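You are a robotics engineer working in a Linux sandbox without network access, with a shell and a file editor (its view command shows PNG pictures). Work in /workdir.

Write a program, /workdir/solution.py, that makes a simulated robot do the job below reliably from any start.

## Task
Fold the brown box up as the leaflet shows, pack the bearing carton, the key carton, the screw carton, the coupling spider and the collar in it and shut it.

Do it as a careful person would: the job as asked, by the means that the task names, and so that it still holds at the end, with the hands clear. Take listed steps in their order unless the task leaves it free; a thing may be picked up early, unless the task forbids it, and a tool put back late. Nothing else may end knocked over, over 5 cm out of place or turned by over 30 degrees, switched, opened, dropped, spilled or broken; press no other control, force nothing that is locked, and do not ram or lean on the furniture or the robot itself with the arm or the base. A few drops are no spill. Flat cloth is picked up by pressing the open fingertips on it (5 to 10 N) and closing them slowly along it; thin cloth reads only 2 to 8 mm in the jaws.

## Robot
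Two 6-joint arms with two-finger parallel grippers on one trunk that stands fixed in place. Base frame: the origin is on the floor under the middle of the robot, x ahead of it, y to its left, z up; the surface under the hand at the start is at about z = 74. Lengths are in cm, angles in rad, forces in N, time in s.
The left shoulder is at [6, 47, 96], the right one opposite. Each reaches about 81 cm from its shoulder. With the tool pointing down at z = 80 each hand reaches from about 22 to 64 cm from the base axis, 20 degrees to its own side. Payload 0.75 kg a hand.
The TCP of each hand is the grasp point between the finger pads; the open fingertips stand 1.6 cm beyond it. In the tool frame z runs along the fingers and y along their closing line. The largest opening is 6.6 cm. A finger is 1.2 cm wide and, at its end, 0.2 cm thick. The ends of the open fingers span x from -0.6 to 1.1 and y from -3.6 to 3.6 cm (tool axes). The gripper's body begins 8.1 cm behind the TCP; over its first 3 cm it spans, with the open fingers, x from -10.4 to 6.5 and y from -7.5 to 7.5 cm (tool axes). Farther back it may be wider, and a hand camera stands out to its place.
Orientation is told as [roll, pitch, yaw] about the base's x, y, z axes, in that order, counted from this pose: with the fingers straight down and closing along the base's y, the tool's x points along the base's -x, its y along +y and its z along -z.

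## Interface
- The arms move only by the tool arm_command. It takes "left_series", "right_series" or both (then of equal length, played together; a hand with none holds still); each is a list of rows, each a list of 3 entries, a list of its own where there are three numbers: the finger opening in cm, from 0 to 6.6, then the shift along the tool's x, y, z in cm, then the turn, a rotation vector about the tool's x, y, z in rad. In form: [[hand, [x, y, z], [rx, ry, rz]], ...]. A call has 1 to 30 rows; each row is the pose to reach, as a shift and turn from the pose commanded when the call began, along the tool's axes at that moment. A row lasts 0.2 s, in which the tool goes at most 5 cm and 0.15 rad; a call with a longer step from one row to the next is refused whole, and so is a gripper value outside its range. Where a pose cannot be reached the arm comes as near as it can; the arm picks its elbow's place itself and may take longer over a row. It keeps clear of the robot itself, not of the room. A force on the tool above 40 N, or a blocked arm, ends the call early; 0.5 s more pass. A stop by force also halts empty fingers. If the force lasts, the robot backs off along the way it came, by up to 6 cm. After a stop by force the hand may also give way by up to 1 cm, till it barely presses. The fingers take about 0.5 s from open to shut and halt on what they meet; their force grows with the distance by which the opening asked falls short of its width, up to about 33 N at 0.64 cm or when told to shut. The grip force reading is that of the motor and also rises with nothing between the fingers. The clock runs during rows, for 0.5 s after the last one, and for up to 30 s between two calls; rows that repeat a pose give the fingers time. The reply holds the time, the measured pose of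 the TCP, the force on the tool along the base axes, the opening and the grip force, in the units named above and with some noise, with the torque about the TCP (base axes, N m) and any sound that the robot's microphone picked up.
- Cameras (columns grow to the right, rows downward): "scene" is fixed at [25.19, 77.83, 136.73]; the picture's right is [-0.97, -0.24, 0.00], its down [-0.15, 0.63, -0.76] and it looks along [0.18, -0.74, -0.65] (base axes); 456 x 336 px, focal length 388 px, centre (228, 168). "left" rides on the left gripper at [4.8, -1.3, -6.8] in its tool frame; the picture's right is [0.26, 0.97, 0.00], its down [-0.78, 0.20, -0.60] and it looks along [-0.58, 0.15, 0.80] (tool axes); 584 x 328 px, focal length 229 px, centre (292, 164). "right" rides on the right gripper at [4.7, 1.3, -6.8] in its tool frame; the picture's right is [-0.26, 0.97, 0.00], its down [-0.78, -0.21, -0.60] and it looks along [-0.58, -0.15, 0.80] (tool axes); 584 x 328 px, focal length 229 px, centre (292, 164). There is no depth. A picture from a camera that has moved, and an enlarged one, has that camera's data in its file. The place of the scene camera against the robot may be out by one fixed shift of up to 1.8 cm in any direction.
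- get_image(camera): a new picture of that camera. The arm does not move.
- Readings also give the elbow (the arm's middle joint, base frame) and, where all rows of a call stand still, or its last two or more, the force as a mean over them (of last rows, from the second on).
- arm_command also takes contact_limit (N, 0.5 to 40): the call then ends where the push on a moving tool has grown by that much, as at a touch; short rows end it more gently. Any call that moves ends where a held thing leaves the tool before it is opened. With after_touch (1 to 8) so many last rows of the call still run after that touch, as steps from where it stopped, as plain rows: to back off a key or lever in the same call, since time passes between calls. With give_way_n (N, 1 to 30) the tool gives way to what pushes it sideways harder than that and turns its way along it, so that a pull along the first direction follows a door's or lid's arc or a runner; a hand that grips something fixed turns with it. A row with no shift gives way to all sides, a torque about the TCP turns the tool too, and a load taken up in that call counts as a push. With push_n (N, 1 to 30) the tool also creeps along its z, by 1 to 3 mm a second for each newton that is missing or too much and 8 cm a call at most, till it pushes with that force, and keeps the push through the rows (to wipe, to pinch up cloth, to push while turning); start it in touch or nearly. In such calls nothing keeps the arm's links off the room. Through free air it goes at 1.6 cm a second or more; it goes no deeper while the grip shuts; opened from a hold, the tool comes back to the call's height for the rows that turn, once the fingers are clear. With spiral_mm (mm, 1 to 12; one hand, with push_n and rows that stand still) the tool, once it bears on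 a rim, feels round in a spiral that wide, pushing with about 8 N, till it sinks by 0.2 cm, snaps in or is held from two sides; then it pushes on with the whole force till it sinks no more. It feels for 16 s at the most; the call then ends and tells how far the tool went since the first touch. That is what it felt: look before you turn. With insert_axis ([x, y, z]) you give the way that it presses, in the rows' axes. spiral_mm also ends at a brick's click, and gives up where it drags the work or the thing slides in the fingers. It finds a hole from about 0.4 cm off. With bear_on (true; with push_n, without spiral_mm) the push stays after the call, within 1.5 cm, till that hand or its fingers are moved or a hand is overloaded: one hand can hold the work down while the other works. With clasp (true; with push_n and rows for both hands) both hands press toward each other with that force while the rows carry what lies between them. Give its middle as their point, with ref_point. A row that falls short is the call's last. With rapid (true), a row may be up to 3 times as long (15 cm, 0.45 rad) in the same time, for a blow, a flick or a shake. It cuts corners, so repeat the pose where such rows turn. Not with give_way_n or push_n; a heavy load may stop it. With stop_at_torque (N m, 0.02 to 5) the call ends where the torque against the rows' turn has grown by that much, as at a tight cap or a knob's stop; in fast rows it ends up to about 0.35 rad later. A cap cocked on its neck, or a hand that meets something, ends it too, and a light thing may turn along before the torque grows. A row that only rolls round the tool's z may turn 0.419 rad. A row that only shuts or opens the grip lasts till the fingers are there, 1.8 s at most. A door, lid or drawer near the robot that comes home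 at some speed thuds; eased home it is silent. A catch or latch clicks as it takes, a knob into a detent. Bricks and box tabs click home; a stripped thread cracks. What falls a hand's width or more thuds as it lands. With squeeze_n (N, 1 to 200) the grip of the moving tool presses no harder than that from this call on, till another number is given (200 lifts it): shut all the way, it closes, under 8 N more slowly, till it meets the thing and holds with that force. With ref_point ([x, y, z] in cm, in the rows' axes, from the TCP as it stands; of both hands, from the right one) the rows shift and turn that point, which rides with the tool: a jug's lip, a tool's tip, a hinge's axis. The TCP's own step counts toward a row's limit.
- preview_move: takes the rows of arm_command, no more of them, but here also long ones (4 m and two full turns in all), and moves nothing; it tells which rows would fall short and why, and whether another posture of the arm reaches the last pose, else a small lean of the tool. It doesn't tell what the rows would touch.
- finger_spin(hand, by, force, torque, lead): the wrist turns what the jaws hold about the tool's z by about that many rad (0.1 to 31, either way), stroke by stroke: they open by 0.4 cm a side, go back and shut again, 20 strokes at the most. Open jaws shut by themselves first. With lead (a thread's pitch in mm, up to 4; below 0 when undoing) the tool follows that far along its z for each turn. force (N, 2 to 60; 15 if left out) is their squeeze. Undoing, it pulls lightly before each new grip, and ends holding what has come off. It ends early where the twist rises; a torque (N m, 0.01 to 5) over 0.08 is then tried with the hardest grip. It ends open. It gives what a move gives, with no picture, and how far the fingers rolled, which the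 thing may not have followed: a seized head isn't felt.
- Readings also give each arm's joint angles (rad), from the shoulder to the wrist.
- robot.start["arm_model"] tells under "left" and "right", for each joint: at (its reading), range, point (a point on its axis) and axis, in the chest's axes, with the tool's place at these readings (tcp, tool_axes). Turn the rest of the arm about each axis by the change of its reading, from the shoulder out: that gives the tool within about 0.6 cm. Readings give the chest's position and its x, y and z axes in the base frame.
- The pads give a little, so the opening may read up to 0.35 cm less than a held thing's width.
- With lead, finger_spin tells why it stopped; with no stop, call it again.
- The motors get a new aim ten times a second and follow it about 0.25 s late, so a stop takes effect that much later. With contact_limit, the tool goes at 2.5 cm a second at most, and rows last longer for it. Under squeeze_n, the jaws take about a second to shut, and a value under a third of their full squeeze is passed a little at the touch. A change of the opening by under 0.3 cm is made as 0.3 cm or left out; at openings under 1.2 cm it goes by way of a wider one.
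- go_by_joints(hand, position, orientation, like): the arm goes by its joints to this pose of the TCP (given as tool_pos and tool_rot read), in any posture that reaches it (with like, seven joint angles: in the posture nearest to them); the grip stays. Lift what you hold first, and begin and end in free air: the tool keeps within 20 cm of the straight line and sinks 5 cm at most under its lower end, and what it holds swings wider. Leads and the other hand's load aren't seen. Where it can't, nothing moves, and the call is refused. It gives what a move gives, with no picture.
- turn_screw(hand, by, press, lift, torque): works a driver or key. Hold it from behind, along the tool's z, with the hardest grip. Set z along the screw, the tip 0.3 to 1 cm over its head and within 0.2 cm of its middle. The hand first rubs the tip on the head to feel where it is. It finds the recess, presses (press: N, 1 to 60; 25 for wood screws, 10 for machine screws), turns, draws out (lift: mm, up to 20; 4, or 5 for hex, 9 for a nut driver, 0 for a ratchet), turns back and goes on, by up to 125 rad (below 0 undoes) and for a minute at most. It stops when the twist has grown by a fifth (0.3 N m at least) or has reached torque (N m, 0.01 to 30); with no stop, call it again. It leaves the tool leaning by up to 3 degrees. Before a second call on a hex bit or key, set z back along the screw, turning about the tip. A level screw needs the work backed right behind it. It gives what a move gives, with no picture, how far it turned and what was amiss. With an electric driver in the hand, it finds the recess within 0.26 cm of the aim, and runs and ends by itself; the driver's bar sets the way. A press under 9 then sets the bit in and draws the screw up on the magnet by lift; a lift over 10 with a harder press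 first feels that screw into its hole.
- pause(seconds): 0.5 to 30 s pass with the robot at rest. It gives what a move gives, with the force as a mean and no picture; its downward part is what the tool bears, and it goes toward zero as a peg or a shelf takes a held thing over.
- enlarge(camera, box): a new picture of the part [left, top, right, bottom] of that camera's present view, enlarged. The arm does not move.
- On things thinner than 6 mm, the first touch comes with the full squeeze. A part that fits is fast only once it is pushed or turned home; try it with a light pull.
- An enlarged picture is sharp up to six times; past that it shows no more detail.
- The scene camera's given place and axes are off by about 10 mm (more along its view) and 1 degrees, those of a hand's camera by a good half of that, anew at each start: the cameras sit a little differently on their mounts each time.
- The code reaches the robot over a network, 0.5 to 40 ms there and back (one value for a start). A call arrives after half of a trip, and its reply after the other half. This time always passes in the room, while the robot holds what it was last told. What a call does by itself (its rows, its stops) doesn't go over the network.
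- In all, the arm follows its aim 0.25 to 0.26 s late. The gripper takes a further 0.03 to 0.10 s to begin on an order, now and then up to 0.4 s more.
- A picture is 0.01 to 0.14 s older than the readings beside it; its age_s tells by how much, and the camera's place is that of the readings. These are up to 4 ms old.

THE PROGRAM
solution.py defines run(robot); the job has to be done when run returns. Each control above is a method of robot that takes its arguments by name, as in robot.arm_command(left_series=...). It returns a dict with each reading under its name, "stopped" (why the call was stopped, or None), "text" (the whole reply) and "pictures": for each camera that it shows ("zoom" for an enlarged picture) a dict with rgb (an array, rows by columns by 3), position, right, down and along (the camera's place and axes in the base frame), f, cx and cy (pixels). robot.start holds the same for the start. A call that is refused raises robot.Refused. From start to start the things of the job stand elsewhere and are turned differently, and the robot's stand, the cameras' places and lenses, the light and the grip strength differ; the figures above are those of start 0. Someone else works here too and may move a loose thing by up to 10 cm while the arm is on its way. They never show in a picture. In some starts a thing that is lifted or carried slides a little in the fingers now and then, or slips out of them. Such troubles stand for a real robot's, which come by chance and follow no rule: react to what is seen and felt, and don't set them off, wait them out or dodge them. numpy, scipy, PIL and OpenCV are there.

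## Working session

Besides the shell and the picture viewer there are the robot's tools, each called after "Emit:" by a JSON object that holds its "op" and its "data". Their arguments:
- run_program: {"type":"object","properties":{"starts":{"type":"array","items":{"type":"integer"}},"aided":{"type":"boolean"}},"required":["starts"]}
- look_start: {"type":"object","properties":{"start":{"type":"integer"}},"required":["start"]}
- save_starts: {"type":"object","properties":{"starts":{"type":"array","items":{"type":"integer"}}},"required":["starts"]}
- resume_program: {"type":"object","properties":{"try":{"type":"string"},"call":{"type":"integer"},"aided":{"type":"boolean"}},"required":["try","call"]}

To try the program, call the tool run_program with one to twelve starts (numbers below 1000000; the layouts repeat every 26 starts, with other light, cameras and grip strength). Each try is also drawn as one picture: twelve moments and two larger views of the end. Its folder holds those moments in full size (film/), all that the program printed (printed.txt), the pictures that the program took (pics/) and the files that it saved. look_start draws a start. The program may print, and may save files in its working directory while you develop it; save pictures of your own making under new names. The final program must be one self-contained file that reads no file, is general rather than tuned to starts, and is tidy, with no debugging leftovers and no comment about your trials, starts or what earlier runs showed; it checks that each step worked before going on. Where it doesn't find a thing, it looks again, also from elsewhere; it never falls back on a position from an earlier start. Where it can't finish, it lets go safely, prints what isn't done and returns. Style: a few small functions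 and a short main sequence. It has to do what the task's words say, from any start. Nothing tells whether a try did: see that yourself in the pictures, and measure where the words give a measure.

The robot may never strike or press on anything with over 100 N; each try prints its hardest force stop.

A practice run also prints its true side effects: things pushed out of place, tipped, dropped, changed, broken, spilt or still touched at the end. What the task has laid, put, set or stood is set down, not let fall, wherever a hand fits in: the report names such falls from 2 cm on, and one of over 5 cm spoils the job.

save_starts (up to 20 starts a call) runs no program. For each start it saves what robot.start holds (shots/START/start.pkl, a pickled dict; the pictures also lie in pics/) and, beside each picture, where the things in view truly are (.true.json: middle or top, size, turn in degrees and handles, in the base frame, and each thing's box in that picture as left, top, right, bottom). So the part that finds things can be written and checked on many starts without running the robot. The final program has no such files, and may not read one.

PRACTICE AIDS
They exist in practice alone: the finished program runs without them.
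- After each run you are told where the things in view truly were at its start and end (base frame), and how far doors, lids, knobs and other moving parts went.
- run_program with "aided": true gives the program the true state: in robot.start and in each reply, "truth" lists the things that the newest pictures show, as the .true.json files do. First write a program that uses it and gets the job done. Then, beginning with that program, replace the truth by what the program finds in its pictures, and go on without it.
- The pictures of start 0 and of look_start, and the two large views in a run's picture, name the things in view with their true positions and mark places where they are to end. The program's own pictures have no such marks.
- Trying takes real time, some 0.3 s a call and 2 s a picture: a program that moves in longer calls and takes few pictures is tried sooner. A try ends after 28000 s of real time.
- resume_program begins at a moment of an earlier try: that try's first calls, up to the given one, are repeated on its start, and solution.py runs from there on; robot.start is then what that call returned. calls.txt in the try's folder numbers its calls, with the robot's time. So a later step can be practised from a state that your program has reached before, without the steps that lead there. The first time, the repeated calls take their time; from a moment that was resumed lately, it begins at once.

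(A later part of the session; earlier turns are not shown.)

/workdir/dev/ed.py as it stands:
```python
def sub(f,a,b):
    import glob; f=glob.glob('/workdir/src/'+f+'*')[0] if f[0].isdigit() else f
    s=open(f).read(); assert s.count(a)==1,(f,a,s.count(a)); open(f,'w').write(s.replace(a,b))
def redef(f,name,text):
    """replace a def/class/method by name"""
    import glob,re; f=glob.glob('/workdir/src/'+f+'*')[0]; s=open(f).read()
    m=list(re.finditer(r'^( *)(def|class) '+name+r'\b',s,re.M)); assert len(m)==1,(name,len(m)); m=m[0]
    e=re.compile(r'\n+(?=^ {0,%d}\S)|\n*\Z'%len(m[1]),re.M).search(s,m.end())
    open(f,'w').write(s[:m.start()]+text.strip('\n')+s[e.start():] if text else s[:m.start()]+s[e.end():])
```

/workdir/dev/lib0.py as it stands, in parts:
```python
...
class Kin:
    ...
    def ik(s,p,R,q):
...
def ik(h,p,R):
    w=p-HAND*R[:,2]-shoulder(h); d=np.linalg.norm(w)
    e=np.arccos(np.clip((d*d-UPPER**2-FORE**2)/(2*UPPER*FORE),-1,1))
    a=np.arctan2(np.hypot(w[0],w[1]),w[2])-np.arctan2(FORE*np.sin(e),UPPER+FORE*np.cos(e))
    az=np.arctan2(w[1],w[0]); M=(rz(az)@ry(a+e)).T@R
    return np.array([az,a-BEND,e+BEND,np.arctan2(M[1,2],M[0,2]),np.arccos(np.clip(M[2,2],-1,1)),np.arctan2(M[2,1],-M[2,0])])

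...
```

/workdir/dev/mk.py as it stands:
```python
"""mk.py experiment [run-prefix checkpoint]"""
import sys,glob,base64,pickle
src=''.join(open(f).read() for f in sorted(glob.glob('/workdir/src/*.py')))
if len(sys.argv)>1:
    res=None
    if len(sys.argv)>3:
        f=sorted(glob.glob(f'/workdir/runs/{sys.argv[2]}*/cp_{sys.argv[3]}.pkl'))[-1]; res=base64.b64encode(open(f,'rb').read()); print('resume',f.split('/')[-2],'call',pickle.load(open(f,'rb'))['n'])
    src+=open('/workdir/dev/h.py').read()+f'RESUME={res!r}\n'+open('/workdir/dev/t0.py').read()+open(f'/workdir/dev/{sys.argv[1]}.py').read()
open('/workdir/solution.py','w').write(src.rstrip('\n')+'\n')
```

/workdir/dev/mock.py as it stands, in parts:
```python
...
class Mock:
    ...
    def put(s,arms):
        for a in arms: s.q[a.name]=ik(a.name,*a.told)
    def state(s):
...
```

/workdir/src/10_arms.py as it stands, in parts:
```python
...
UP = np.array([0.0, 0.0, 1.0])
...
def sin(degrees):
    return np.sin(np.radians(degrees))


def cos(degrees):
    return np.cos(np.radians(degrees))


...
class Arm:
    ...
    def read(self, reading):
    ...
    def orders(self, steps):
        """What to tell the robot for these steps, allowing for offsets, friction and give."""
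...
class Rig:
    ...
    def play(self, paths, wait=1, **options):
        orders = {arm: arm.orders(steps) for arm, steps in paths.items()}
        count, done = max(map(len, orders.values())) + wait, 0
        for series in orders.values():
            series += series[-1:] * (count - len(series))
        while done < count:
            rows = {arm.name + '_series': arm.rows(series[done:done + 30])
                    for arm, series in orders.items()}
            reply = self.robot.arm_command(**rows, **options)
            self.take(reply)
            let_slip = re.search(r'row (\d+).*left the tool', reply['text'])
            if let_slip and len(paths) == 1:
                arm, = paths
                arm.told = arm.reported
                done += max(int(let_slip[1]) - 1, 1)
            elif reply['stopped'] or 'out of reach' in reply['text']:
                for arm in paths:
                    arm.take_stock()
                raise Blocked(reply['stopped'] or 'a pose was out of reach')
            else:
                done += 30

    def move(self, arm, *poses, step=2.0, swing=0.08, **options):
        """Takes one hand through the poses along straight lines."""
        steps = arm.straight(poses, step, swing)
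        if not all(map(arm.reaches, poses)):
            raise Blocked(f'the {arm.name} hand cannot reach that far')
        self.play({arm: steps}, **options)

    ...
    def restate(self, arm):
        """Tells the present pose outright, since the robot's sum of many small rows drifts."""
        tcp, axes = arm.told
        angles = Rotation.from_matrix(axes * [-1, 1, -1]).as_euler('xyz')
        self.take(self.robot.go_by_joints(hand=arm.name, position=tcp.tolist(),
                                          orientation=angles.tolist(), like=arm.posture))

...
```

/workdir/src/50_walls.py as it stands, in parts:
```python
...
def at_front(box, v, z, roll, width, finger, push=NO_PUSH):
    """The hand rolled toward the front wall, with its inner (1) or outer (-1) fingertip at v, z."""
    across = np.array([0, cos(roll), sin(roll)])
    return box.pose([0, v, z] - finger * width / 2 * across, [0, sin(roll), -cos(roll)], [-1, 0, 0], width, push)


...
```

Emit:
{"op": "run_program", "data": {"starts": [17,20,12], "aided": true}}

```text
start 17: the program ran to its end; ended at 903 s after 498 calls; force stops 1, the hardest at 40 N; side effects: none; picture: runs/074_start17/film.png
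truly, at the start (base frame, cm): brown box middle [34.8, 2.0, 74.1], turned 2.0 degrees; bearing carton middle [59.6, 17.3, 74.9], turned -93.0 degrees; brown box inside top [34.8, 2.2, 74.3], turned 2.0 degrees; key carton middle [54.4, 9.2, 74.9], turned -106.0 degrees; screw carton middle [57.0, -0.6, 75.0], turned 59.0 degrees; coupling spider middle [59.1, -12.1, 74.8], turned 162.0 degrees; collar middle [57.5, -25.2, 74.8], turned -1.0 degrees; brown box inner wall middle [35.5, -14.5, 74.1], turned to 0.0 degrees (shut 90.0, open 0.0); brown box wall top middle [35.4, -11.8, 74.1], turned to -0.0 degrees (shut 90.0, open 0.0); brown box front wall middle [35.2, -9.0, 74.1], turned to -0.0 degrees (shut 90.0, open 0.0); brown box left front ear middle [24.7, -9.7, 74.1], turned to -0.0 degrees (shut 90.0, open 0.0); brown box lid middle [33.8, 23.6, 74.1], turned to 0.0 degrees (shut 90.0, open 0.0); brown box back wall middle [34.3, 13.1, 74.1], turned to -0.0 degrees (shut 90.0, open 0.0); brown box right front ear middle [45.8, -8.7, 74.1], turned to -0.0 degrees (shut 90.0, open 0.0); brown box right lid wing middle [43.4, 24.4, 74.1], turned to 0.0 degrees (shut 90.0, open 0.0); brown box right back ear middle [44.8, 13.5, 74.1], turned to 0.0 degrees (shut 90.0, open 0.0)
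truly, at the end (base frame, cm): brown box middle [33.5, -7.7, 74.1], turned -1.0 degrees; bearing carton middle [59.6, 17.3, 74.9], turned -93.0 degrees; brown box inside top [33.5, -7.5, 74.3], turned -1.0 degrees; key carton middle [54.5, 9.4, 74.9], turned -109.0 degrees; screw carton middle [57.1, -0.6, 75.0], turned 60.0 degrees; coupling spider middle [59.1, -12.1, 74.8], turned 162.0 degrees; collar middle [57.5, -25.2, 74.8], turned -1.0 degrees; brown box inner wall middle [33.1, -24.1, 74.9], turned to 16.8 degrees (shut 90.0, open 0.0); brown box lid flap middle [34.2, 24.1, 74.2], turned to 0.2 degrees (shut 90.0, open 0.0); brown box left front ear middle [23.3, -18.1, 76.5], turned to -36.7 degrees (shut 90.0, open 0.0); brown box right front ear middle [38.6, -16.1, 76.6], turned to 89.4 degrees (shut 90.0, open 0.0); brown box wall top middle [33.2, -21.5, 74.2], turned to 0.4 degrees (shut 90.0, open 0.0); brown box lid middle [34.0, 14.0, 74.1], turned to -0.0 degrees (shut 90.0, open 0.0); brown box front wall middle [33.2, -18.7, 74.2], turned to 0.1 degrees (shut 90.0, open 0.0); yellow hex key middle [30.5, 41.5, 80.0], turned -90.0 degrees; brown box left lid wing middle [24.4, 14.5, 74.2], turned to 0.5 degrees (shut 90.0, open 0.0)
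truly, parts that move: brown box inner wall turns from 90 (shut) to 0 (open) degrees: 0 at the start, 0 to 40.6 on the way, 16.8 at the end; brown box wall top turns from 90 (shut) to 0 (open) degrees: -0 at the start, -0 to 1.3 on the way, 0.4 at the end; brown box front wall turns from 90 (shut) to 0 (open) degrees: -0 at the start, -0.2 to 0.4 on the way, 0.1 at the end; brown box left front ear turns from 90 (shut) to 0 (open) degrees: -0 at the start, -68.1 to 0.3 on the way, -36.7 at the end; brown box lid turns from 90 (shut) to 0 (open) degrees: 0 at the start, -0.1 to 0.3 on the way, -0 at the end; brown box back wall turns from 90 (shut) to 0 (open) degrees: -0 at the start, -0.2 to 0.2 on the way, -0 at the end; brown box right front ear turns from 90 (shut) to 0 (open) degrees: -0 at the start, -75.2 to 154.8 on the way, 89.4 at the end; brown box right lid wing turns from 90 (shut) to 0 (open) degrees: 0 at the start, 0 to 0.4 on the way, 0.4 at the end

start 20: the program ran to its end; ended at 805 s after 447 calls; force stops 0; side effects: none; picture: runs/074_start20/film.png
truly, at the start (base frame, cm): brown box middle [39.0, -7.5, 74.1], turned 168.0 degrees; bearing carton middle [53.0, 25.5, 74.9], turned 17.0 degrees; brown box inside top [38.9, -7.6, 74.3], turned 168.0 degrees; key carton middle [57.0, 7.5, 74.9], turned -79.0 degrees; screw carton middle [58.7, -2.7, 75.0], turned 160.0 degrees; coupling spider middle [57.1, -14.2, 74.8], turned 165.0 degrees; collar middle [66.9, -23.8, 74.8], turned 83.0 degrees; brown box right front ear middle [31.0, 5.7, 74.1], turned to -0.0 degrees (shut 90.0, open 0.0); brown box right back ear middle [26.4, -16.0, 74.1], turned to 0.0 degrees (shut 90.0, open 0.0); brown box back wall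 middle [36.7, -18.3, 74.1], turned to 0.0 degrees (shut 90.0, open 0.0); brown box inner wall middle [42.4, 8.7, 74.1], turned to 0.0 degrees (shut 90.0, open 0.0); brown box wall top middle [41.9, 6.0, 74.1], turned to 0.0 degrees (shut 90.0, open 0.0); brown box front wall middle [41.3, 3.4, 74.1], turned to -0.0 degrees (shut 90.0, open 0.0); brown box right lid wing middle [25.0, -26.9, 74.1], turned to 0.0 degrees (shut 90.0, open 0.0); brown box lid middle [34.4, -28.6, 74.1], turned to 0.0 degrees (shut 90.0, open 0.0); yellow hex key middle [30.5, 41.5, 80.0], turned -90.0 degrees
truly, at the end (base frame, cm): brown box middle [33.2, 7.6, 74.2], turned -180.0 degrees; bearing carton middle [53.0, 25.5, 74.9], turned 17.0 degrees; brown box inside top [33.2, 7.4, 74.3], turned -180.0 degrees; key carton middle [57.0, 7.5, 74.9], turned -79.0 degrees; screw carton middle [58.7, -2.7, 75.0], turned 160.0 degrees; coupling spider middle [57.1, -14.2, 74.8], turned 165.0 degrees; collar middle [66.9, -23.8, 74.8], turned 83.0 degrees; yellow hex key middle [30.5, 41.5, 80.0], turned -90.0 degrees; brown box inner wall middle [33.2, 24.0, 74.9], turned to 16.6 degrees (shut 90.0, open 0.0); brown box right front ear middle [23.7, 18.5, 76.6], turned to -28.7 degrees (shut 90.0, open 0.0); brown box lid flap middle [33.3, -24.1, 74.2], turned to 0.7 degrees (shut 90.0, open 0.0); brown box wall top middle [33.2, 21.4, 74.2], turned to 0.5 degrees (shut 90.0, open 0.0); brown box lid middle [33.3, -14.0, 74.1], turned to 0.0 degrees (shut 90.0, open 0.0); brown box front wall middle [33.2, 18.7, 74.2], turned to -0.0 degrees (shut 90.0, open 0.0); brown box left front ear middle [43.3, 18.1, 76.6], turned to -42.9 degrees (shut 90.0, open 0.0); brown box right lid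 wing middle [23.7, -14.3, 74.2], turned to 0.7 degrees (shut 90.0, open 0.0)
truly, parts that move: brown box right front ear turns from 90 (shut) to 0 (open) degrees: -0 at the start, -55.9 to 0.9 on the way, -28.7 at the end; brown box right back ear turns from 90 (shut) to 0 (open) degrees: 0 at the start, -55.9 to 0.1 on the way, -28.8 at the end; brown box back wall turns from 90 (shut) to 0 (open) degrees: 0 at the start, -0.4 to 0.2 on the way, 0 at the end; brown box inner wall turns from 90 (shut) to 0 (open) degrees: 0 at the start, -0.3 to 40.1 on the way, 16.6 at the end; brown box wall top turns from 90 (shut) to 0 (open) degrees: 0 at the start, 0 to 1.6 on the way, 0.5 at the end; brown box front wall turns from 90 (shut) to 0 (open) degrees: -0 at the start, -0.2 to 0.4 on the way, -0 at the end; brown box right lid wing turns from 90 (shut) to 0 (open) degrees: 0 at the start, 0 to 0.9 on the way, 0.7 at the end; brown box lid turns from 90 (shut) to 0 (open) degrees: 0 at the start, -0.1 to 0.2 on the way, 0 at the end

start 12: the program ran to its end; ended at 746 s after 403 calls; force stops 0; side effects: none; picture: runs/074_start12/film.png
truly, at the start (base frame, cm): brown box middle [32.3, 9.3, 74.1], turned -16.0 degrees; bearing carton middle [59.5, 40.6, 74.9], turned 173.0 degrees; brown box inside top [32.4, 9.5, 74.3], turned -16.0 degrees; key carton middle [54.3, 28.4, 74.9], turned 112.0 degrees; screw carton middle [63.6, 10.9, 75.0], turned 99.0 degrees; coupling spider middle [46.4, -10.2, 74.8], turned 166.0 degrees; collar middle [57.7, 2.3, 74.8], turned -129.0 degrees; brown box right front ear middle [39.3, -4.5, 74.1], turned to -0.0 degrees (shut 90.0, open 0.0); brown box wall top middle [28.4, -4.0, 74.1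], turned to -0.0 degrees (shut 90.0, open 0.0); brown box front wall middle [29.2, -1.3, 74.1], turned to -0.0 degrees (shut 90.0, open 0.0); brown box inner wall middle [27.6, -6.5, 74.1], turned to 0.0 degrees (shut 90.0, open 0.0); brown box lid middle [38.4, 30.1, 74.1], turned to 0.0 degrees (shut 90.0, open 0.0); brown box right side middle [42.4, 6.3, 74.1], turned to 0.0 degrees (shut 90.0, open 0.0); brown box left lid wing middle [29.3, 33.1, 74.1], turned to 0.0 degrees (shut 90.0, open 0.0); brown box right lid wing middle [47.7, 27.7, 74.1], turned to 0.0 degrees (shut 90.0, open 0.0); brown box back wall middle [35.4, 19.9, 74.1], turned to -0.0 degrees (shut 90.0, open 0.0)
truly, at the end (base frame, cm): brown box middle [32.8, -7.0, 74.1], turned 0.0 degrees; bearing carton middle [59.5, 40.6, 74.9], turned 173.0 degrees; brown box inside top [32.8, -6.8, 74.3], turned 0.0 degrees; key carton middle [54.8, 28.1, 74.9], turned 110.0 degrees; screw carton middle [63.6, 10.9, 75.0], turned 99.0 degrees; coupling spider middle [54.9, -13.2, 74.8], turned -152.0 degrees; collar middle [57.7, 2.3, 74.8], turned -129.0 degrees; brown box inner wall middle [32.8, -16.8, 79.5], turned to 69.5 degrees (shut 90.0, open 0.0); brown box wall top middle [32.8, -18.9, 78.1], turned to 34.1 degrees (shut 90.0, open 0.0); brown box front wall middle [32.8, -17.3, 76.0], turned to 48.7 degrees (shut 90.0, open 0.0); brown box left front ear middle [27.6, -15.4, 76.5], turned to 88.9 degrees (shut 90.0, open 0.0); brown box lid flap middle [32.7, 24.7, 74.2], turned to 0.5 degrees (shut 90.0, open 0.0); brown box right front ear middle [38.0, -15.4, 76.5], turned to 88.0 degrees (shut 90.0, open 0.0); brown box lid middle [32.7, 14.6, 74.2], turned to -0.0 degrees (shut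 90.0, open 0.0); brown box left lid wing middle [23.1, 14.9, 74.2], turned to 0.4 degrees (shut 90.0, open 0.0); brown box right lid wing middle [42.3, 15.0, 74.2], turned to 0.5 degrees (shut 90.0, open 0.0)
truly, parts that move: brown box right front ear turns from 90 (shut) to 0 (open) degrees: -0 at the start, -76.5 to 152.6 on the way, 88 at the end; brown box wall top turns from 90 (shut) to 0 (open) degrees: -0 at the start, -0 to 62 on the way, 34.1 at the end; brown box front wall turns from 90 (shut) to 0 (open) degrees: -0 at the start, -0.3 to 90.7 on the way, 48.7 at the end; brown box inner wall turns from 90 (shut) to 0 (open) degrees: 0 at the start, -0.3 to 127.1 on the way, 69.5 at the end; brown box lid turns from 90 (shut) to 0 (open) degrees: 0 at the start, -0.2 to 2 on the way, -0 at the end; brown box right side turns from 90 (shut) to 0 (open) degrees: 0 at the start, 0 to 160.2 on the way, 90.5 at the end; brown box left lid wing turns from 90 (shut) to 0 (open) degrees: 0 at the start, 0 to 0.5 on the way, 0.4 at the end; brown box right lid wing turns from 90 (shut) to 0 (open) degrees: 0 at the start, 0 to 0.6 on the way, 0.5 at the end
```

```bash
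cd /workdir; cat > oo <<'E'
#!/bin/sh
p=${1:-$(ls runs | tail -1 | cut -c1-3)}
for d in runs/$p*; do echo == $d; grep -v CHECK $d/out.txt | grep -E "${2:-.}" | cut -c1-${3:-170}; done
E
chmod +x oo; ./oo
```

```text
== runs/074_start12
86 LOOK 0.99 @ 31.8 9.4 -16.4 err -0.53 0.08 -0.31 trim 0.00 0.00
105 LOOK 0.98 @ 38.4 -6.2 -6.9 err -0.45 0.03 -0.27 trim -0.02 0.00
   glance r drag 0.86 159 d 0.20 -0.06 0.09
123 LOOK 0.98 @ 39.1 -7.5 -2.6 err -0.50 0.08 0.03 trim -0.05 0.06
144 LOOK 0.97 @ 39.7 -7.6 -2.4 err -0.53 0.09 0.25 ns 18/17? trim -0.05 0.07
169 LOOK 0.98 @ 38.7 -6.6 -2.8 err -0.46 0.08 -0.11 ns 91/91? nfe -31/-30 nbe -30/-30? trim -0.03 0.12
187 LOOK 0.99 @ 33.9 -7.8 0.2 err -0.54 0.08 0.24 trim -0.06 0.04
   glance r pinch_up 0.99 318 d 0.13 0.26 0.03
209 LOOK 0.96 @ 32.7 -8.0 1.5 err -0.57 0.07 0.20 fs 16/16? trim -0.06 0.14
234 LOOK 0.97 @ 31.8 -7.0 0.9 err -0.55 0.03 0.20 fs 95/95? ffe -44/-43 fbe -42/-43? trim -0.04 0.13
252 LOOK 0.98 @ 32.9 -7.9 -0.5 err -0.55 0.08 0.13 trim -0.01 0.04
273 LOOK 0.97 @ 32.9 -6.2 -0.2 err -0.45 0.08 -0.21 iw 16/17 trim -0.01 0.10
291 LOOK 0.98 @ 33.0 -7.9 -0.7 err -0.48 0.05 -0.08 trim -0.04 0.03
   glance l turn_ear 0.96 378 d -0.22 -0.06 0.14
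   glance l turn_ear 0.97 317 d -0.18 0.24 0.44
322 LOOK 0.99 @ 32.7 -7.9 -0.3 err -0.53 0.06 0.35 fbe 77/88? nbe 74/89? trim -0.04 0.28
355 LOOK 0.98 @ 32.7 -7.7 -0.1 err -0.53 0.10 -0.10 ffe 87/88 nfe 85/89 trim 0.11 0.28
   glance r raise_front 0.90 284 d 0.24 0.19 -0.40
   glance r press_home 0.54 448 d 0.00 0.00 0.00
403 LOOK 0.97 @ 32.4 -6.8 0.4 err -0.41 0.23 0.36 fw 49/49 wt 48/34 iw 58/70 trim -0.04 0.14
FAILED could not lock the front wall ['run', 'trial', 's_front', 'fold_front', 'until']
== runs/074_start17
86 LOOK 0.99 @ 34.5 1.9 1.9 err -0.34 -0.08 -0.13 trim 0.00 0.00
104 LOOK 0.99 @ 39.4 -6.8 -1.9 err -0.34 -0.30 -0.54 trim -0.18 -0.03
122 LOOK 1.00 @ 39.5 -7.6 -1.1 err -0.40 -0.23 -0.46 trim -0.21 0.01
While trying to lift the near side: stopped in row 2 (right hand): the force on the tool passed its limit at 40 N (the readings are from after the stop); the commanded po
145 LOOK 0.99 @ 39.9 -7.6 -1.1 err -0.39 -0.22 -0.41 ns 1/1? trim -0.21 -0.03
166 LOOK 0.98 @ 40.6 -7.6 -0.3 err -0.46 -0.24 -0.26 ns 19/16? trim -0.21 -0.04
   glance r swing_over 0.97 207 d 0.17 -0.44 -0.05
191 LOOK 0.97 @ 40.0 -6.8 -1.0 err -0.41 -0.31 -0.31 ns 93/93? nfe -38/-37 nbe -37/-37? trim -0.14 -0.01
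209 LOOK 0.98 @ 34.1 -7.6 0.5 err -0.41 -0.22 -0.82 trim -0.21 0.03
227 LOOK 0.98 @ 33.2 -8.0 0.3 err -0.47 -0.18 -0.40 trim -0.16 -0.01
245 LOOK 0.98 @ 31.7 -7.7 -1.8 err -0.38 -0.19 -0.49 fs 2/0? trim -0.16 0.07
263 LOOK 0.99 @ 32.9 -7.9 -0.7 err -0.41 -0.18 -0.74 trim -0.14 -0.02
284 LOOK 0.97 @ 32.1 -7.7 -2.4 err -0.39 -0.17 -0.44 fs 18/15? trim -0.14 0.08
   glance l pin 0.69 188 d -0.12 0.23 -0.18
   glance r swing_over 0.78 243 d 0.21 -0.42 0.12
309 LOOK 0.99 @ 31.5 -6.9 -3.0 err -0.39 -0.09 -0.38 fs 95/95? ffe -43/-42 fbe -41/-42? trim -0.07 0.16
327 LOOK 0.98 @ 32.8 -7.7 -1.3 err -0.43 -0.17 -0.69 trim -0.15 -0.02
   glance r pinch_up 0.96 139 d 0.11 -0.23 -0.12
349 LOOK 0.98 @ 32.8 -5.8 -1.4 err -0.38 -0.14 -0.76 iw 15/17 trim -0.15 0.09
367 LOOK 0.98 @ 33.0 -7.7 -1.1 err -0.37 -0.09 -1.06 trim -0.17 -0.00
   glance r hold 0.95 175 d 0.10 -0.27 -0.26
   glance l turn_ear 0.97 430 d -0.29 0.24 0.32
   glance l turn_ear 0.96 294 d -0.04 0.33 0.14
398 LOOK 0.96 @ 32.9 -7.7 -1.6 err -0.36 -0.12 -0.91 fbe 76/88? nbe 74/89? trim -0.17 0.30
   glance l hold 0.96 291 d -0.08 0.21 -0.05
   glance r turn_ear 0.98 464 d 0.15 -0.29 0.01
While trying to turn in the front ears: a pose was out of reach
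429 LOOK 0.99 @ 33.0 -7.7 -1.6 err -0.39 -0.14 -0.27 ffe 86/89 nfe -40/-37 trim -0.02 0.30
   glance r turn_ear 0.86 162 d 0.02 -0.35 0.01
While trying to turn in the front ears: a pose was out of reach
452 LOOK 0.99 @ 33.0 -7.7 -1.6 err -0.41 -0.08 -0.28 ffe 91/89 nfe -38/-37 trim -0.03 0.30
   glance r turn_ear 0.94 171 d -0.00 -0.34 -0.06
While trying to turn in the front ears: a pose was out of reach
475 LOOK 0.99 @ 33.0 -7.7 -1.8 err -0.39 -0.11 -1.09 ffe 95/89 nfe -38/-37 trim -0.01 0.30
   glance r turn_ear 0.98 169 d -0.00 -0.25 -0.12
While trying to turn in the front ears: a pose was out of reach
498 LOOK 0.98 @ 33.0 -7.7 -1.8 err -0.45 -0.04 -0.51 ffe 97/89 nfe -37/-37 trim -0.01 0.30
FAILED could not turn in the front ears ['run', 'trial', 's_ears', 'fold_ears', 'until']
== runs/074_start20
86 LOOK 1.00 @ 38.5 -7.5 -12.3 err -0.47 0.03 -0.38 trim 0.00 0.00
105 LOOK 1.00 @ 40.1 6.7 -0.7 err -0.41 0.03 -0.04 trim -0.17 -0.09
123 LOOK 1.00 @ 39.7 7.7 0.3 err -0.34 -0.04 0.33 trim -0.20 -0.12
   glance l pinch_up 0.99 408 d -0.05 -0.36 0.09
145 LOOK 0.99 @ 41.0 7.6 -1.5 err -0.40 -0.01 -0.18 ns 18/16? trim -0.06 -0.12
   glance r pin 0.71 162 d 0.21 0.02 -0.20
170 LOOK 0.98 @ 40.3 6.6 -1.2 err -0.44 0.04 -0.50 ns 91/91? nfe -30/-29 nbe -28/-29? trim -0.05 0.00
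188 LOOK 0.99 @ 34.6 7.8 -2.3 err -0.43 0.02 -0.37 trim -0.19 -0.09
206 LOOK 0.99 @ 33.5 8.0 -1.0 err -0.38 -0.02 0.38 trim -0.16 -0.07
   glance l pinch_up 0.96 290 d -0.01 -0.22 -0.12
229 LOOK 0.98 @ 32.0 7.6 0.6 err -0.46 0.03 -0.72 fs 8/8? trim -0.15 -0.07
   glance l drag 0.98 174 d -0.21 -0.12 -0.02
247 LOOK 0.99 @ 32.8 7.8 0.6 err -0.41 0.03 -0.06 trim -0.17 -0.08
268 LOOK 0.98 @ 31.8 7.8 0.9 err -0.48 -0.02 -0.41 fs 20/22? trim -0.14 -0.08
   glance l swing_over 0.65 256 d -0.09 0.05 -0.30
293 LOOK 0.98 @ 31.2 7.0 1.5 err -0.42 0.06 0.21 fs 95/95? ffe -45/-43 fbe -42/-43? trim -0.12 0.05
311 LOOK 0.99 @ 32.7 7.8 1.3 err -0.43 -0.02 -0.69 trim -0.13 -0.07
333 LOOK 0.98 @ 32.5 6.1 1.3 err -0.38 -0.02 -0.02 iw 17/17 trim -0.08 -0.07
351 LOOK 0.99 @ 32.8 7.8 0.9 err -0.43 -0.04 -0.39 trim -0.14 -0.07
   glance r turn_ear 0.95 331 d -0.28 -0.12 -0.33
While trying to turn in the back ears: a pose was out of reach
381 LOOK 0.99 @ 32.7 7.7 0.3 err -0.36 -0.01 -0.33 fbe 80/88? nbe -28/-29? trim 0.08 -0.07
While trying to turn in the back ears: a pose was out of reach
403 LOOK 0.99 @ 32.8 7.7 0.2 err -0.34 -0.02 0.20 fbe 79/88? nbe -28/-29? trim 0.10 -0.07
While trying to turn in the back ears: a pose was out of reach
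425 LOOK 0.99 @ 32.8 7.6 0.0 err -0.41 0.04 0.04 fbe 79/88? nbe -28/-29? trim 0.10 -0.07
While trying to turn in the back ears: a pose was out of reach
447 LOOK 0.99 @ 32.8 7.6 -0.1 err -0.38 0.03 -0.07 fbe 79/88? nbe -27/-29? trim 0.09 -0.07
FAILED could not turn in the back ears ['run', 'trial', 's_ears', 'fold_ears', 'until']
```

```bash
cd /workdir; grep -B2 -m1 "out of reach" runs/074_start20/full.txt | cut -c1-330;  grep -B2 -m1 "out of reach" runs/074_start17/full.txt | cut -c1-330; echo; awk '$1>=360' runs/074_start12/full.txt | cut -c1-130; echo; awk '$1>=126&&$1<=143||$1>=231&&$1<=243' runs/074_start17/full.txt | cut -c1-110; echo; awk '$1>=210&&$1<=226' runs/074_start20/full.txt | cut -c1-110
```

```text
369 hover r e[0.1 -0.1 -0.0] F[3 6 -1] w6.56 g0 
372 approach r e[0.1 -0.0 -0.0] F[1 3 -2] w4.45 g0 
373 turn_ear r e[-1.6 0.5 1.7] F[0 1 1] w4.45 g0  right hand out of reach, approached as far as the arm can: row 4 (row 4: the arm would meet the robot's body; short by 0.4 cm and 0.0 rad)
417 hover r e[0.1 0.2 0.3] F[3 4 -2] w6.61 g0 
420 approach r e[0.1 0.2 0.2] F[3 4 -1] w4.51 g0 
421 turn_ear r e[-2.1 1.1 2.0] F[1 1 2] w4.51 g0  right hand out of reach, approached as far as the arm can: row 4 (row 4: the arm would meet the robot's body; short by 0.5 cm and 0.0 rad)

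360 approach l e[0.1 0.1 -0.1] F[-2 4 1] w0.00 g25 
361 land l e[-0.1 0.0 -0.0] F[1 -1 2] w0.00 g25 
362 land l e[-0.0 0.1 -0.2] F[-1 3 13] w0.00 g25 lid=-0 bw=0
363 pin l e[-0.0 0.1 -0.0] F[-2 2 30] w0.00 g25 
364 hover r e[0.1 -0.0 0.1] F[0 2 2] w6.56 g0 
367 land r e[0.2 -0.1 0.2] F[-4 -1 2] w6.56 g0 
368 land r e[0.2 -0.1 -0.2] F[-4 -1 11] w6.51 g0 
369 raise_front r e[0.4 -0.3 0.1] F[-0 -2 -5] w6.59 g0 wt=4 fw=6 iw=22
370 raise_front r e[0.3 -0.5 -0.0] F[0 -5 -2] w6.59 g1 wt=8 fw=30 iw=30
371 raise_front r e[0.3 -0.4 0.1] F[-0 -3 -2] w6.59 g0 fw=62
372 raise_front r e[0.4 -0.4 0.2] F[-4 -6 4] w6.56 g0 fw=90
373 raise_front r e[0.2 0.0 0.2] F[4 2 -4] w6.56 g0 wt=1 fw=44 iw=19
374 roll_front r e[0.3 -0.1 0.0] F[-3 -1 4] w3.21 g0 
375 roll_front r e[0.3 -0.2 0.2] F[-3 -3 1] w3.21 g0 fw=84
376 roll_front r e[0.1 -0.2 -0.1] F[0 -3 2] w2.81 g1 wt=23 fw=89 iw=127
377 roll_front r e[0.1 0.1 0.2] F[3 2 0] w1.05 g33 wt=47
378 roll_front r e[0.1 -0.1 0.2] F[4 4 -0] w0.84 g33 wt=57 iw=122
379 roll_front r e[0.1 -0.0 0.1] F[4 5 -0] w0.95 g33 
380 roll_front r e[0.1 -0.1 0.1] F[-3 -5 3] w0.84 g33 wt=59 iw=120
381 roll_front r e[0.1 -0.1 0.1] F[-4 -6 3] w0.81 g33 
382 roll_front r e[0.1 -0.1 0.1] F[-5 -7 3] w0.84 g33 
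383 roll_front r e[0.1 -0.1 0.1] F[-4 -9 4] w0.92 g34 wt=61
384 roll_front r e[0.2 -0.2 0.3] F[-6 -11 8] w1.05 g34 iw=118
385 roll_front r e[0.2 -0.3 0.3] F[-6 -13 9] w1.30 g33 @33.3 -7.9 0.2
386 roll_front r e[0.2 -0.1 0.1] F[4 4 -1] w0.81 g33 iw=120
387 roll_front r e[0.2 0.2 0.1] F[4 6 -3] w3.02 g1 wt=49 iw=107
388 rise r e[-0.1 0.0 0.0] F[-0 0 -3] w3.00 g0 wt=34 fw=52 iw=70
389 hover r e[0.2 0.1 0.3] F[0 -0 1] w6.59 g0 
392 approach r e[0.1 0.0 0.3] F[-2 -3 0] w5.00 g0 
393 press_home r e[0.1 0.0 0.1] F[1 1 3] w5.00 g0 iw=75
394 press_home r e[0.1 0.1 0.3] F[2 1 4] w5.00 g0 wt=37 fw=48 iw=84
395 press_home r e[0.1 0.0 -0.0] F[-1 -2 12] w5.00 g0 iw=86
396 press_home r e[0.1 0.0 -0.1] F[2 1 21] w5.00 g0 
397 press_home r e[0.1 0.1 -0.1] F[2 0 29] w5.00 g0 ffe=90 nfe=91
398 press_home r e[0.0 0.2 0.1] F[3 5 -2] w5.00 g0 ffe=88 wt=34 iw=70 ns=90
399 rise l e[0.0 0.1 -0.3] F[1 1 -4] w0.00 g25 nfe=89 @32.8 -7.0 0.2
400 stand_back l e[0.2 -1.5 -0.5] F[3 -4 -1] w6.59 g0 r e[-0.0 0.0 0.2] F[1 0 -2] w6.59 g0 
401 stand_back l e[-0.1 -0.0 0.1] F[3 -5 -0] w6.59 g0 r e[-0.0 0.0 0.2] F[1 0 -2] w6.59 g0 

126 approach r e[0.0 0.0 0.0] F[-0 0 3] w5.80 g0 
127 land r e[0.0 0.0 0.2] F[0 1 2] w5.80 g0 
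128 land r e[-0.0 -0.0 -0.0] F[0 -1 16] w5.77 g0 
129 pinch_up r e[-0.9 0.2 -0.0] F[-7 -4 7] w5.85 g1 
130 pinch_up r e[0.0 0.1 -0.0] F[1 5 18] w5.77 g0 
131 pinch_up r e[0.1 0.1 -0.0] F[-3 -1 22] w5.80 g0 
132 pinch_up r e[0.0 0.1 -0.0] F[-4 -2 25] w5.80 g0 
133 pinch_up r e[0.0 0.1 -0.0] F[-3 -1 24] w5.80 g0 
134 pinch_up r e[0.1 0.1 -0.0] F[-6 -4 24] w5.74 g0 
135 pinch_up r e[0.1 0.1 -0.0] F[-6 -5 24] w5.74 g0 
136 pinch_up r e[0.1 0.1 -0.0] F[-2 2 24] w5.71 g0 
137 pinch_up r e[0.3 0.0 0.0] F[-0 5 15] w5.07 g5 
138 pinch_up r e[-0.5 0.1 -1.5] F[0 1 2] w4.20 g4 @40.2 -7.4 -0.7 stopped in row 2 (right hand): the force on 
139 let_go l e[-0.0 0.0 0.0] F[-0 0 -2] w6.61 g0 
140 let_go l e[0.0 0.0 -0.4] F[-6 5 -4] w6.61 g0 
141 let_go r e[0.1 0.1 0.1] F[-0 1 -3] w6.61 g0 
142 let_go r e[0.1 0.2 0.7] F[1 0 -4] w6.61 g0 
143 stand_back l e[-0.1 -0.1 -0.3] F[0 -1 3] w6.61 g0 r e[-0.0 -0.1 0.7] F[-0 -0 -4] w6.61 g0 
231 approach r e[0.1 -0.1 -0.1] F[-3 -2 2] w5.77 g0 
232 land r e[0.1 -0.2 -0.1] F[0 0 1] w5.77 g0 
233 land r e[0.2 -0.3 0.1] F[1 0 19] w5.66 g0 
234 pinch_up r e[0.7 -0.4 0.0] F[10 6 -0] w5.82 g0 
235 pinch_up r e[0.1 -0.4 -0.1] F[-4 -7 29] w5.68 g0 
236 pinch_up r e[0.0 -0.4 -0.0] F[5 2 22] w5.74 g0 
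237 pinch_up r e[0.0 -0.4 -0.0] F[5 2 22] w5.77 g0 
238 pinch_up r e[0.0 -0.4 -0.1] F[-3 -5 23] w5.77 g0 
239 pinch_up r e[0.1 -0.4 -0.1] F[-4 -7 28] w4.84 g0 
240 pinch_up r e[-0.2 -0.4 -0.6] F[7 3 16] w3.33 g0 @33.3 -7.8 0.0
241 pinch_up r e[-0.1 -0.2 -0.1] F[-4 -5 1] w6.58 g0 @32.1 -7.5 -1.2
242 rise r e[-0.2 -0.1 -0.3] F[-0 -1 -3] w6.58 g0 
243 stand_back l e[0.1 -0.1 0.5] F[3 -5 1] w6.58 g0 r e[-0.0 0.0 0.2] F[4 4 0] w6.58 g0 

210 approach l e[0.1 -0.0 -0.1] F[-3 1 1] w5.76 g0 
211 land l e[0.1 0.2 -0.1] F[0 -0 1] w5.76 g0 
212 land l e[0.1 0.2 -0.0] F[-4 4 15] w5.71 g0 
213 pinch_up l e[0.6 0.4 0.0] F[8 -4 -0] w5.80 g1 
214 pinch_up l e[0.1 0.5 -0.0] F[-8 9 30] w5.68 g0 
215 pinch_up l e[0.0 0.5 -0.0] F[2 1 24] w5.70 g0 
216 pinch_up l e[0.1 0.4 0.0] F[2 0 26] w5.70 g0 
217 pinch_up l e[0.0 0.4 -0.0] F[4 -0 25] w5.71 g0 
218 pinch_up l e[0.0 0.4 -0.0] F[4 -1 24] w5.73 g0 
219 pinch_up l e[0.0 0.4 -0.1] F[7 -1 24] w5.75 g0 
220 pinch_up l e[0.0 0.5 -0.1] F[7 -2 23] w5.75 g0 
221 pinch_up l e[0.0 0.4 -0.1] F[-1 5 27] w5.73 g0 
222 pinch_up l e[-0.1 0.5 0.0] F[-7 10 32] w5.03 g5 
223 pinch_up l e[-0.0 0.4 -0.3] F[-0 1 3] w3.69 g0 fs=8 stopped in row 17 (left hand): the held thing left the
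224 pinch_up l e[-0.2 0.4 -0.3] F[5 -0 16] w3.52 g0 
225 pinch_up l e[0.1 -0.4 1.0] F[-5 5 2] w6.60 g0 @32.5 7.6 0.9
226 rise l e[-0.0 -0.2 0.6] F[1 -1 -3] w6.60 g0 
```

```bash
cd /workdir; ./o 053 130 | head -50
```

```text
286 roll_front r e[0.3 -0.0 0.0] F[-4 -2 3] w3.16 g0 
287 roll_front r e[0.3 -0.1 0.2] F[-4 -5 2] w3.14 g0 fw=85
288 roll_front r e[0.1 -0.1 0.1] F[-2 -4 8] w2.60 g2 iw=50 wt=98 fw=90 ns=90
289 roll_front r e[0.1 0.6 0.5] F[3 6 2] w1.88 g25 iw=64 wt=95
    0 [88.7, 95.1, 64.5]
290 roll_front r e[0.2 0.4 0.6] F[1 3 2] w1.51 g23 iw=85 wt=81 fw=89
    4 [88.6, 81.3, 85.1]
291 roll_front r e[0.2 0.3 0.7] F[2 2 4] w1.26 g16 iw=98 wt=73
    8 [89.1, 73.3, 98.3]
292 roll_front r e[0.2 0.3 0.6] F[-4 -6 9] w1.26 g16 
    4 [89.1, 73.3, 98.4]
293 roll_front r e[0.2 0.2 0.5] F[-4 -6 8] w1.26 g17 
    0 [89.1, 73.2, 98.7]
294 roll_front r e[0.1 0.3 0.5] F[-5 -6 8] w1.29 g18 iw=101 wt=70 fw=90
    -4 [90.5, 70.5, 101.4]
295 roll_front r e[0.1 0.2 0.4] F[-5 -6 7] w1.37 g20 
    -8 [90.5, 70.4, 101.7]
296 roll_front r e[0.1 -0.1 0.4] F[-6 -9 7] w1.15 g22 iw=110
    -12 [90.5, 69.5, 110.5]
297 roll_front r e[0.1 -0.2 0.3] F[-6 -10 8] w1.34 g25 iw=102 wt=79
    -16 [90.5, 79.0, 101.5]
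298 roll_front r e[0.3 0.1 0.4] F[3 3 1] w0.84 g25 iw=106 wt=75
    0 [89.8, 74.8, 105.5]
299 roll_front r e[0.1 -0.0 -0.1] F[4 4 -4] w3.05 g0 
{'inner wall': 103.7, 'wall top': 75.1, 'front wall': 89.6, 'near front ear': 89.6, 'lid': -0.3, 'back wall': 0.4, 'far front ear'
{'inner wall': 102.8, 'wall top': 76.1, 'front wall': 89.6, 'near front ear': 89.6, 'lid': -0.3, 'back wall': 0.4, 'far front ear'
CHECKPOINT front 302
```

```bash
cd /workdir
cat > dev/t6.py <<'E'
LAST='front'; LOUD=('roll_front','press_home')
def roll_front(rig, box, arm):
    def rolling(fold):
        top, radius = min(0.8 * fold, 85), np.interp(fold, [60, 100, 150], [1.0, 2.0, 3.9])
        v = -8.65 + 0.66 * sin(top) + radius * sin(fold) - 0.15 * cos(fold)
        z = 4.96 + 0.66 * cos(top) + radius * cos(fold) + 0.15 * sin(fold)
        roll = np.interp(fold, [30, 140], [45, 0])
        push = 20/(radius+.66) * np.array([0, max(cos(fold), 0), -sin(fold)])
        return at_front(box, v, z, roll, 3.5 if fold < 80 else (v + 8.7) / cos(roll), 1, push)
    poses = [at_front(box, -8.65 - 6.5 * cos(angle), 6.5 * sin(angle), 45, 3.2, 1) for angle in range(38, 89, 10)]
    rig.move(arm, at_front(box, -18, 5, 45, 3.2, 1))
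    rig.move(arm, *poses, step=1.0)
    for f in range(0, 151, 15): rig.move(arm, rolling(f))
    for roll in (0, 8, 0, -8, 0):
        rig.move(arm, at_front(box, -8.3, 1.5, roll, 0, 1), wait=2)
    rig.move(arm, at_front(box, -8.3, 1.9, 0, 3, 0), wait=4)
    box.folds.update({'front wall': 90, 'wall top': 70, 'inner wall': 108})
E
python dev/mk.py t6 074_start12 ears; python dev/mock.py 12 | tail -3
```

```text
resume 074_start12 call 355
While trying to lock the front wall: the box is not where it was
FAILED the box was not recognised ['run', 'trial', 's_front', 'fold_front', 'until', 'g', 'look']
```

Emit:
{"op": "resume_program", "data": {"try": "074_start12", "call": 355, "aided": true}}

```text
start 12: the program ran to its end; ended at 749 s after 54 calls; force stops 0; side effects: none; picture: runs/075_start12/film.png
truly, at the start (base frame, cm): brown box middle [32.3, 9.3, 74.1], turned -16.0 degrees; bearing carton middle [59.5, 40.6, 74.9], turned 173.0 degrees; brown box inside top [32.4, 9.5, 74.3], turned -16.0 degrees; key carton middle [54.3, 28.4, 74.9], turned 112.0 degrees; screw carton middle [63.6, 10.9, 75.0], turned 99.0 degrees; coupling spider middle [46.4, -10.2, 74.8], turned 166.0 degrees; collar middle [57.7, 2.3, 74.8], turned -129.0 degrees; brown box right front ear middle [39.3, -4.5, 74.1], turned to -0.0 degrees (shut 90.0, open 0.0); brown box wall top middle [28.4, -4.0, 74.1], turned to -0.0 degrees (shut 90.0, open 0.0); brown box front wall middle [29.2, -1.3, 74.1], turned to -0.0 degrees (shut 90.0, open 0.0); brown box inner wall middle [27.6, -6.5, 74.1], turned to 0.0 degrees (shut 90.0, open 0.0); brown box lid middle [38.4, 30.1, 74.1], turned to 0.0 degrees (shut 90.0, open 0.0); brown box right side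 middle [42.4, 6.3, 74.1], turned to 0.0 degrees (shut 90.0, open 0.0); brown box left lid wing middle [29.3, 33.1, 74.1], turned to 0.0 degrees (shut 90.0, open 0.0); brown box right lid wing middle [47.7, 27.7, 74.1], turned to 0.0 degrees (shut 90.0, open 0.0); brown box back wall middle [35.4, 19.9, 74.1], turned to -0.0 degrees (shut 90.0, open 0.0)
truly, at the end (base frame, cm): brown box middle [32.8, -8.7, 74.2], turned 0.0 degrees; bearing carton middle [59.5, 40.6, 74.9], turned 173.0 degrees; brown box inside top [32.8, -8.5, 74.3], turned 0.0 degrees; key carton middle [54.8, 28.1, 74.9], turned 110.0 degrees; screw carton middle [63.6, 10.9, 75.0], turned 99.0 degrees; coupling spider middle [54.9, -13.2, 74.8], turned -152.0 degrees; collar middle [57.7, 2.3, 74.8], turned -129.0 degrees; brown box inner wall middle [32.8, -17.9, 79.3], turned to 60.9 degrees (shut 90.0, open 0.0); brown box wall top middle [32.9, -20.2, 78.3], turned to 49.3 degrees (shut 90.0, open 0.0); brown box front wall middle [32.8, -18.8, 76.1], turned to 52.2 degrees (shut 90.0, open 0.0); brown box left front ear middle [27.6, -17.1, 76.5], turned to 89.0 degrees (shut 90.0, open 0.0); brown box right front ear middle [38.0, -17.1, 76.5], turned to 88.2 degrees (shut 90.0, open 0.0); brown box lid flap middle [32.5, 23.0, 74.2], turned to 0.5 degrees (shut 90.0, open 0.0); brown box lid middle [32.6, 12.9, 74.1], turned to 0.0 degrees (shut 90.0, open 0.0); brown box left side middle [24.6, -8.7, 76.6], turned to 90.3 degrees (shut 90.0, open 0.0); brown box left lid wing middle [23.0, 13.2, 74.2], turned to 0.4 degrees (shut 90.0, open 0.0)
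truly, parts that move: brown box right front ear turns from 90 (shut) to 0 (open) degrees: -0 at the start, -76.5 to 152.6 on the way, 88.2 at the end; brown box wall top turns from 90 (shut) to 0 (open) degrees: -0 at the start, -0 to 97 on the way, 49.3 at the end; brown box front wall turns from 90 (shut) to 0 (open) degrees: -0 at the start, -0.3 to 90.6 on the way, 52.2 at the end; brown box inner wall turns from 90 (shut) to 0 (open) degrees: 0 at the start, -0.3 to 112.8 on the way, 60.9 at the end; brown box lid turns from 90 (shut) to 0 (open) degrees: 0 at the start, -0.2 to 2 on the way, 0 at the end; brown box right side turns from 90 (shut) to 0 (open) degrees: 0 at the start, 0 to 160.2 on the way, 90.4 at the end; brown box left lid wing turns from 90 (shut) to 0 (open) degrees: 0 at the start, 0 to 0.5 on the way, 0.4 at the end; brown box right lid wing turns from 90 (shut) to 0 (open) degrees: 0 at the start, 0 to 0.6 on the way, 0.6 at the end
```

```bash
cd /workdir; ./oo
```

```text
== runs/075_start12
   glance r raise_front 0.90 287 d 0.25 0.24 -0.36
374 roll_front r e[0.3 -0.1 0.0] F[-3 -2 3] w3.21 g0 
375 roll_front r e[0.3 -0.2 0.2] F[-3 -4 -0] w3.21 g0 fw=86
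376 roll_front r e[0.1 0.6 0.5] F[-1 -2 -4] w3.48 g0 wt=3 fw=90
377 roll_front r e[0.1 0.7 0.6] F[-3 -4 4] w3.48 g0 wt=6 iw=25
378 roll_front r e[0.1 0.6 0.5] F[-2 -4 8] w3.54 g1 wt=10 iw=32
379 roll_front r e[0.1 0.5 0.5] F[-2 -3 2] w3.54 g2 wt=13 iw=37
380 roll_front r e[0.1 0.5 0.4] F[0 -3 6] w3.56 g2 wt=19 iw=43
381 roll_front r e[0.1 0.1 0.3] F[-2 -4 7] w3.54 g2 wt=27 iw=46
382 roll_front r e[0.0 -0.2 -0.2] F[-2 -3 6] w2.62 g2 wt=48 iw=51
383 roll_front r e[0.0 -0.3 -0.2] F[-2 -4 6] w2.94 g0 wt=65 iw=48
384 roll_front r e[0.0 -0.2 -0.1] F[-1 -3 4] w3.24 g0 wt=76 iw=46
385 roll_front r e[0.1 -0.1 -0.1] F[-1 -3 6] w3.27 g4 ffe=90 wt=87
386 roll_front r e[0.2 -0.1 0.2] F[3 4 0] w2.89 g1 wt=96 iw=49 stopped in row 2 (right hand): the held thing left the tool; the commanded pose is now the measured one
387 roll_front r e[0.3 -0.2 0.2] F[-0 -1 -2] w2.73 g4 
388 roll_front r e[0.4 0.5 1.0] F[3 2 -3] w1.65 g30 wt=86 fw=89 iw=78 @33.3 -7.7 0.2 tilt2
389 roll_front r e[0.3 0.3 0.8] F[4 6 -5] w1.13 g33 wt=71 iw=103
390 roll_front r e[0.5 0.3 1.0] F[-4 -5 2] w0.92 g27 iw=108 ns=90
391 roll_front r e[0.6 0.3 1.1] F[-4 -6 3] w0.89 g25 wt=75 fw=90 iw=106
392 roll_front r e[0.2 0.4 0.8] F[4 6 -4] w0.84 g23 wt=67 iw=113 @33.0 -7.3 0.7
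393 roll_front r e[0.2 0.4 1.0] F[2 2 -3] w2.97 g1 wt=64 fw=85 iw=77 @33.0 -8.1 0.7
   glance r press_home 0.60 423 d -0.32 -0.23 0.87
399 press_home r e[0.1 0.0 0.1] F[0 0 2] w4.94 g0 
400 press_home r e[0.1 0.1 0.2] F[0 0 2] w4.94 g0 wt=54 iw=65
401 press_home r e[0.1 0.0 -0.0] F[-1 -2 11] w4.97 g0 iw=69
402 press_home r e[0.0 0.1 -0.1] F[2 3 21] w4.97 g0 wt=49 iw=74
403 press_home r e[0.1 0.1 -0.1] F[2 2 27] w4.97 g0 ffe=91 wt=45 iw=77 nfe=92
404 press_home r e[0.0 0.1 0.1] F[3 4 -2] w4.94 g0 ffe=88 wt=49 iw=61 nfe=89 @32.8 -8.7 0.4
409 LOOK 0.87 @ 32.4 -8.3 0.6 err -0.38 0.37 0.64 fw 58/52 wt 91/49 iw 120/61 trim -0.05 0.15
FAILED could not lock the front wall ['run', 'trial', 's_front', 'fold_front', 'until']
```

```bash
cd /workdir; python - <<'E'
exec(open('/workdir/dev/ed.py').read())
sub('10','''            if let_slip and len(paths) == 1:
                arm, = paths
                arm.told = arm.reported
                done += max(int(let_slip[1]) - 1, 1)
''','''            if let_slip and len(paths) == 1:
                arm, = paths
                done += max(int(let_slip[1]) - 1, 1)
                arm.told = orders[arm][done - 1][:2]
                self.restate(arm)
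''')
sub('/workdir/dev/mock.py',"for a in arms: s.q[a.name]=ik(a.name,*a.told)","for a in arms: s.q[a.name]=ik(a.name,*a.told);a.mount=a.mount*0;a.offsets=a.offsets*0;a.card_shade=np.array([165,.47,.06])")
sub('/workdir/dev/t6.py',"np.interp(fold, [60, 100, 150], [1.0, 2.0, 3.9])","np.interp(fold, [0, 60, 100, 150], [0.6, 1.1, 2.1, 3.9])")
sub('/workdir/dev/t6.py',"    for f in range(0, 151, 15): rig.move(arm, rolling(f))","    for f in range(0, 150, 30): rig.move(arm, *map(rolling,range(f+3,f+31,3)))")
sub('/workdir/dev/t6.py',"(0, 8, 0, -8, 0):","(0, 8, 0, -8, -16):")
sub('/workdir/dev/t6.py',"    rig.move(arm, at_front(box, -8.3, 1.9, 0, 3, 0), wait=4)","""    for roll in (-18,-14,-10,-6,-2):
        rig.move(arm, at_front(box, -7.85+(roll+13)*.06, 1.3, roll, 1.5, 1,-5*UP), swing=.02)
    rig.move(arm, at_front(box, -8.3, 1.9, 0, 3, 0), wait=4)""")
E
python dev/mk.py t6 074_start12 ears; python dev/mock.py 12 | tail -3
```

```text
resume 074_start12 call 355
call 385 ['roll_front', 'step'] platform 8.6 hands 1.9 q5 1.00 body z 8.8 q2 0.66 key 42.8
CHECKPOINT front 407
```

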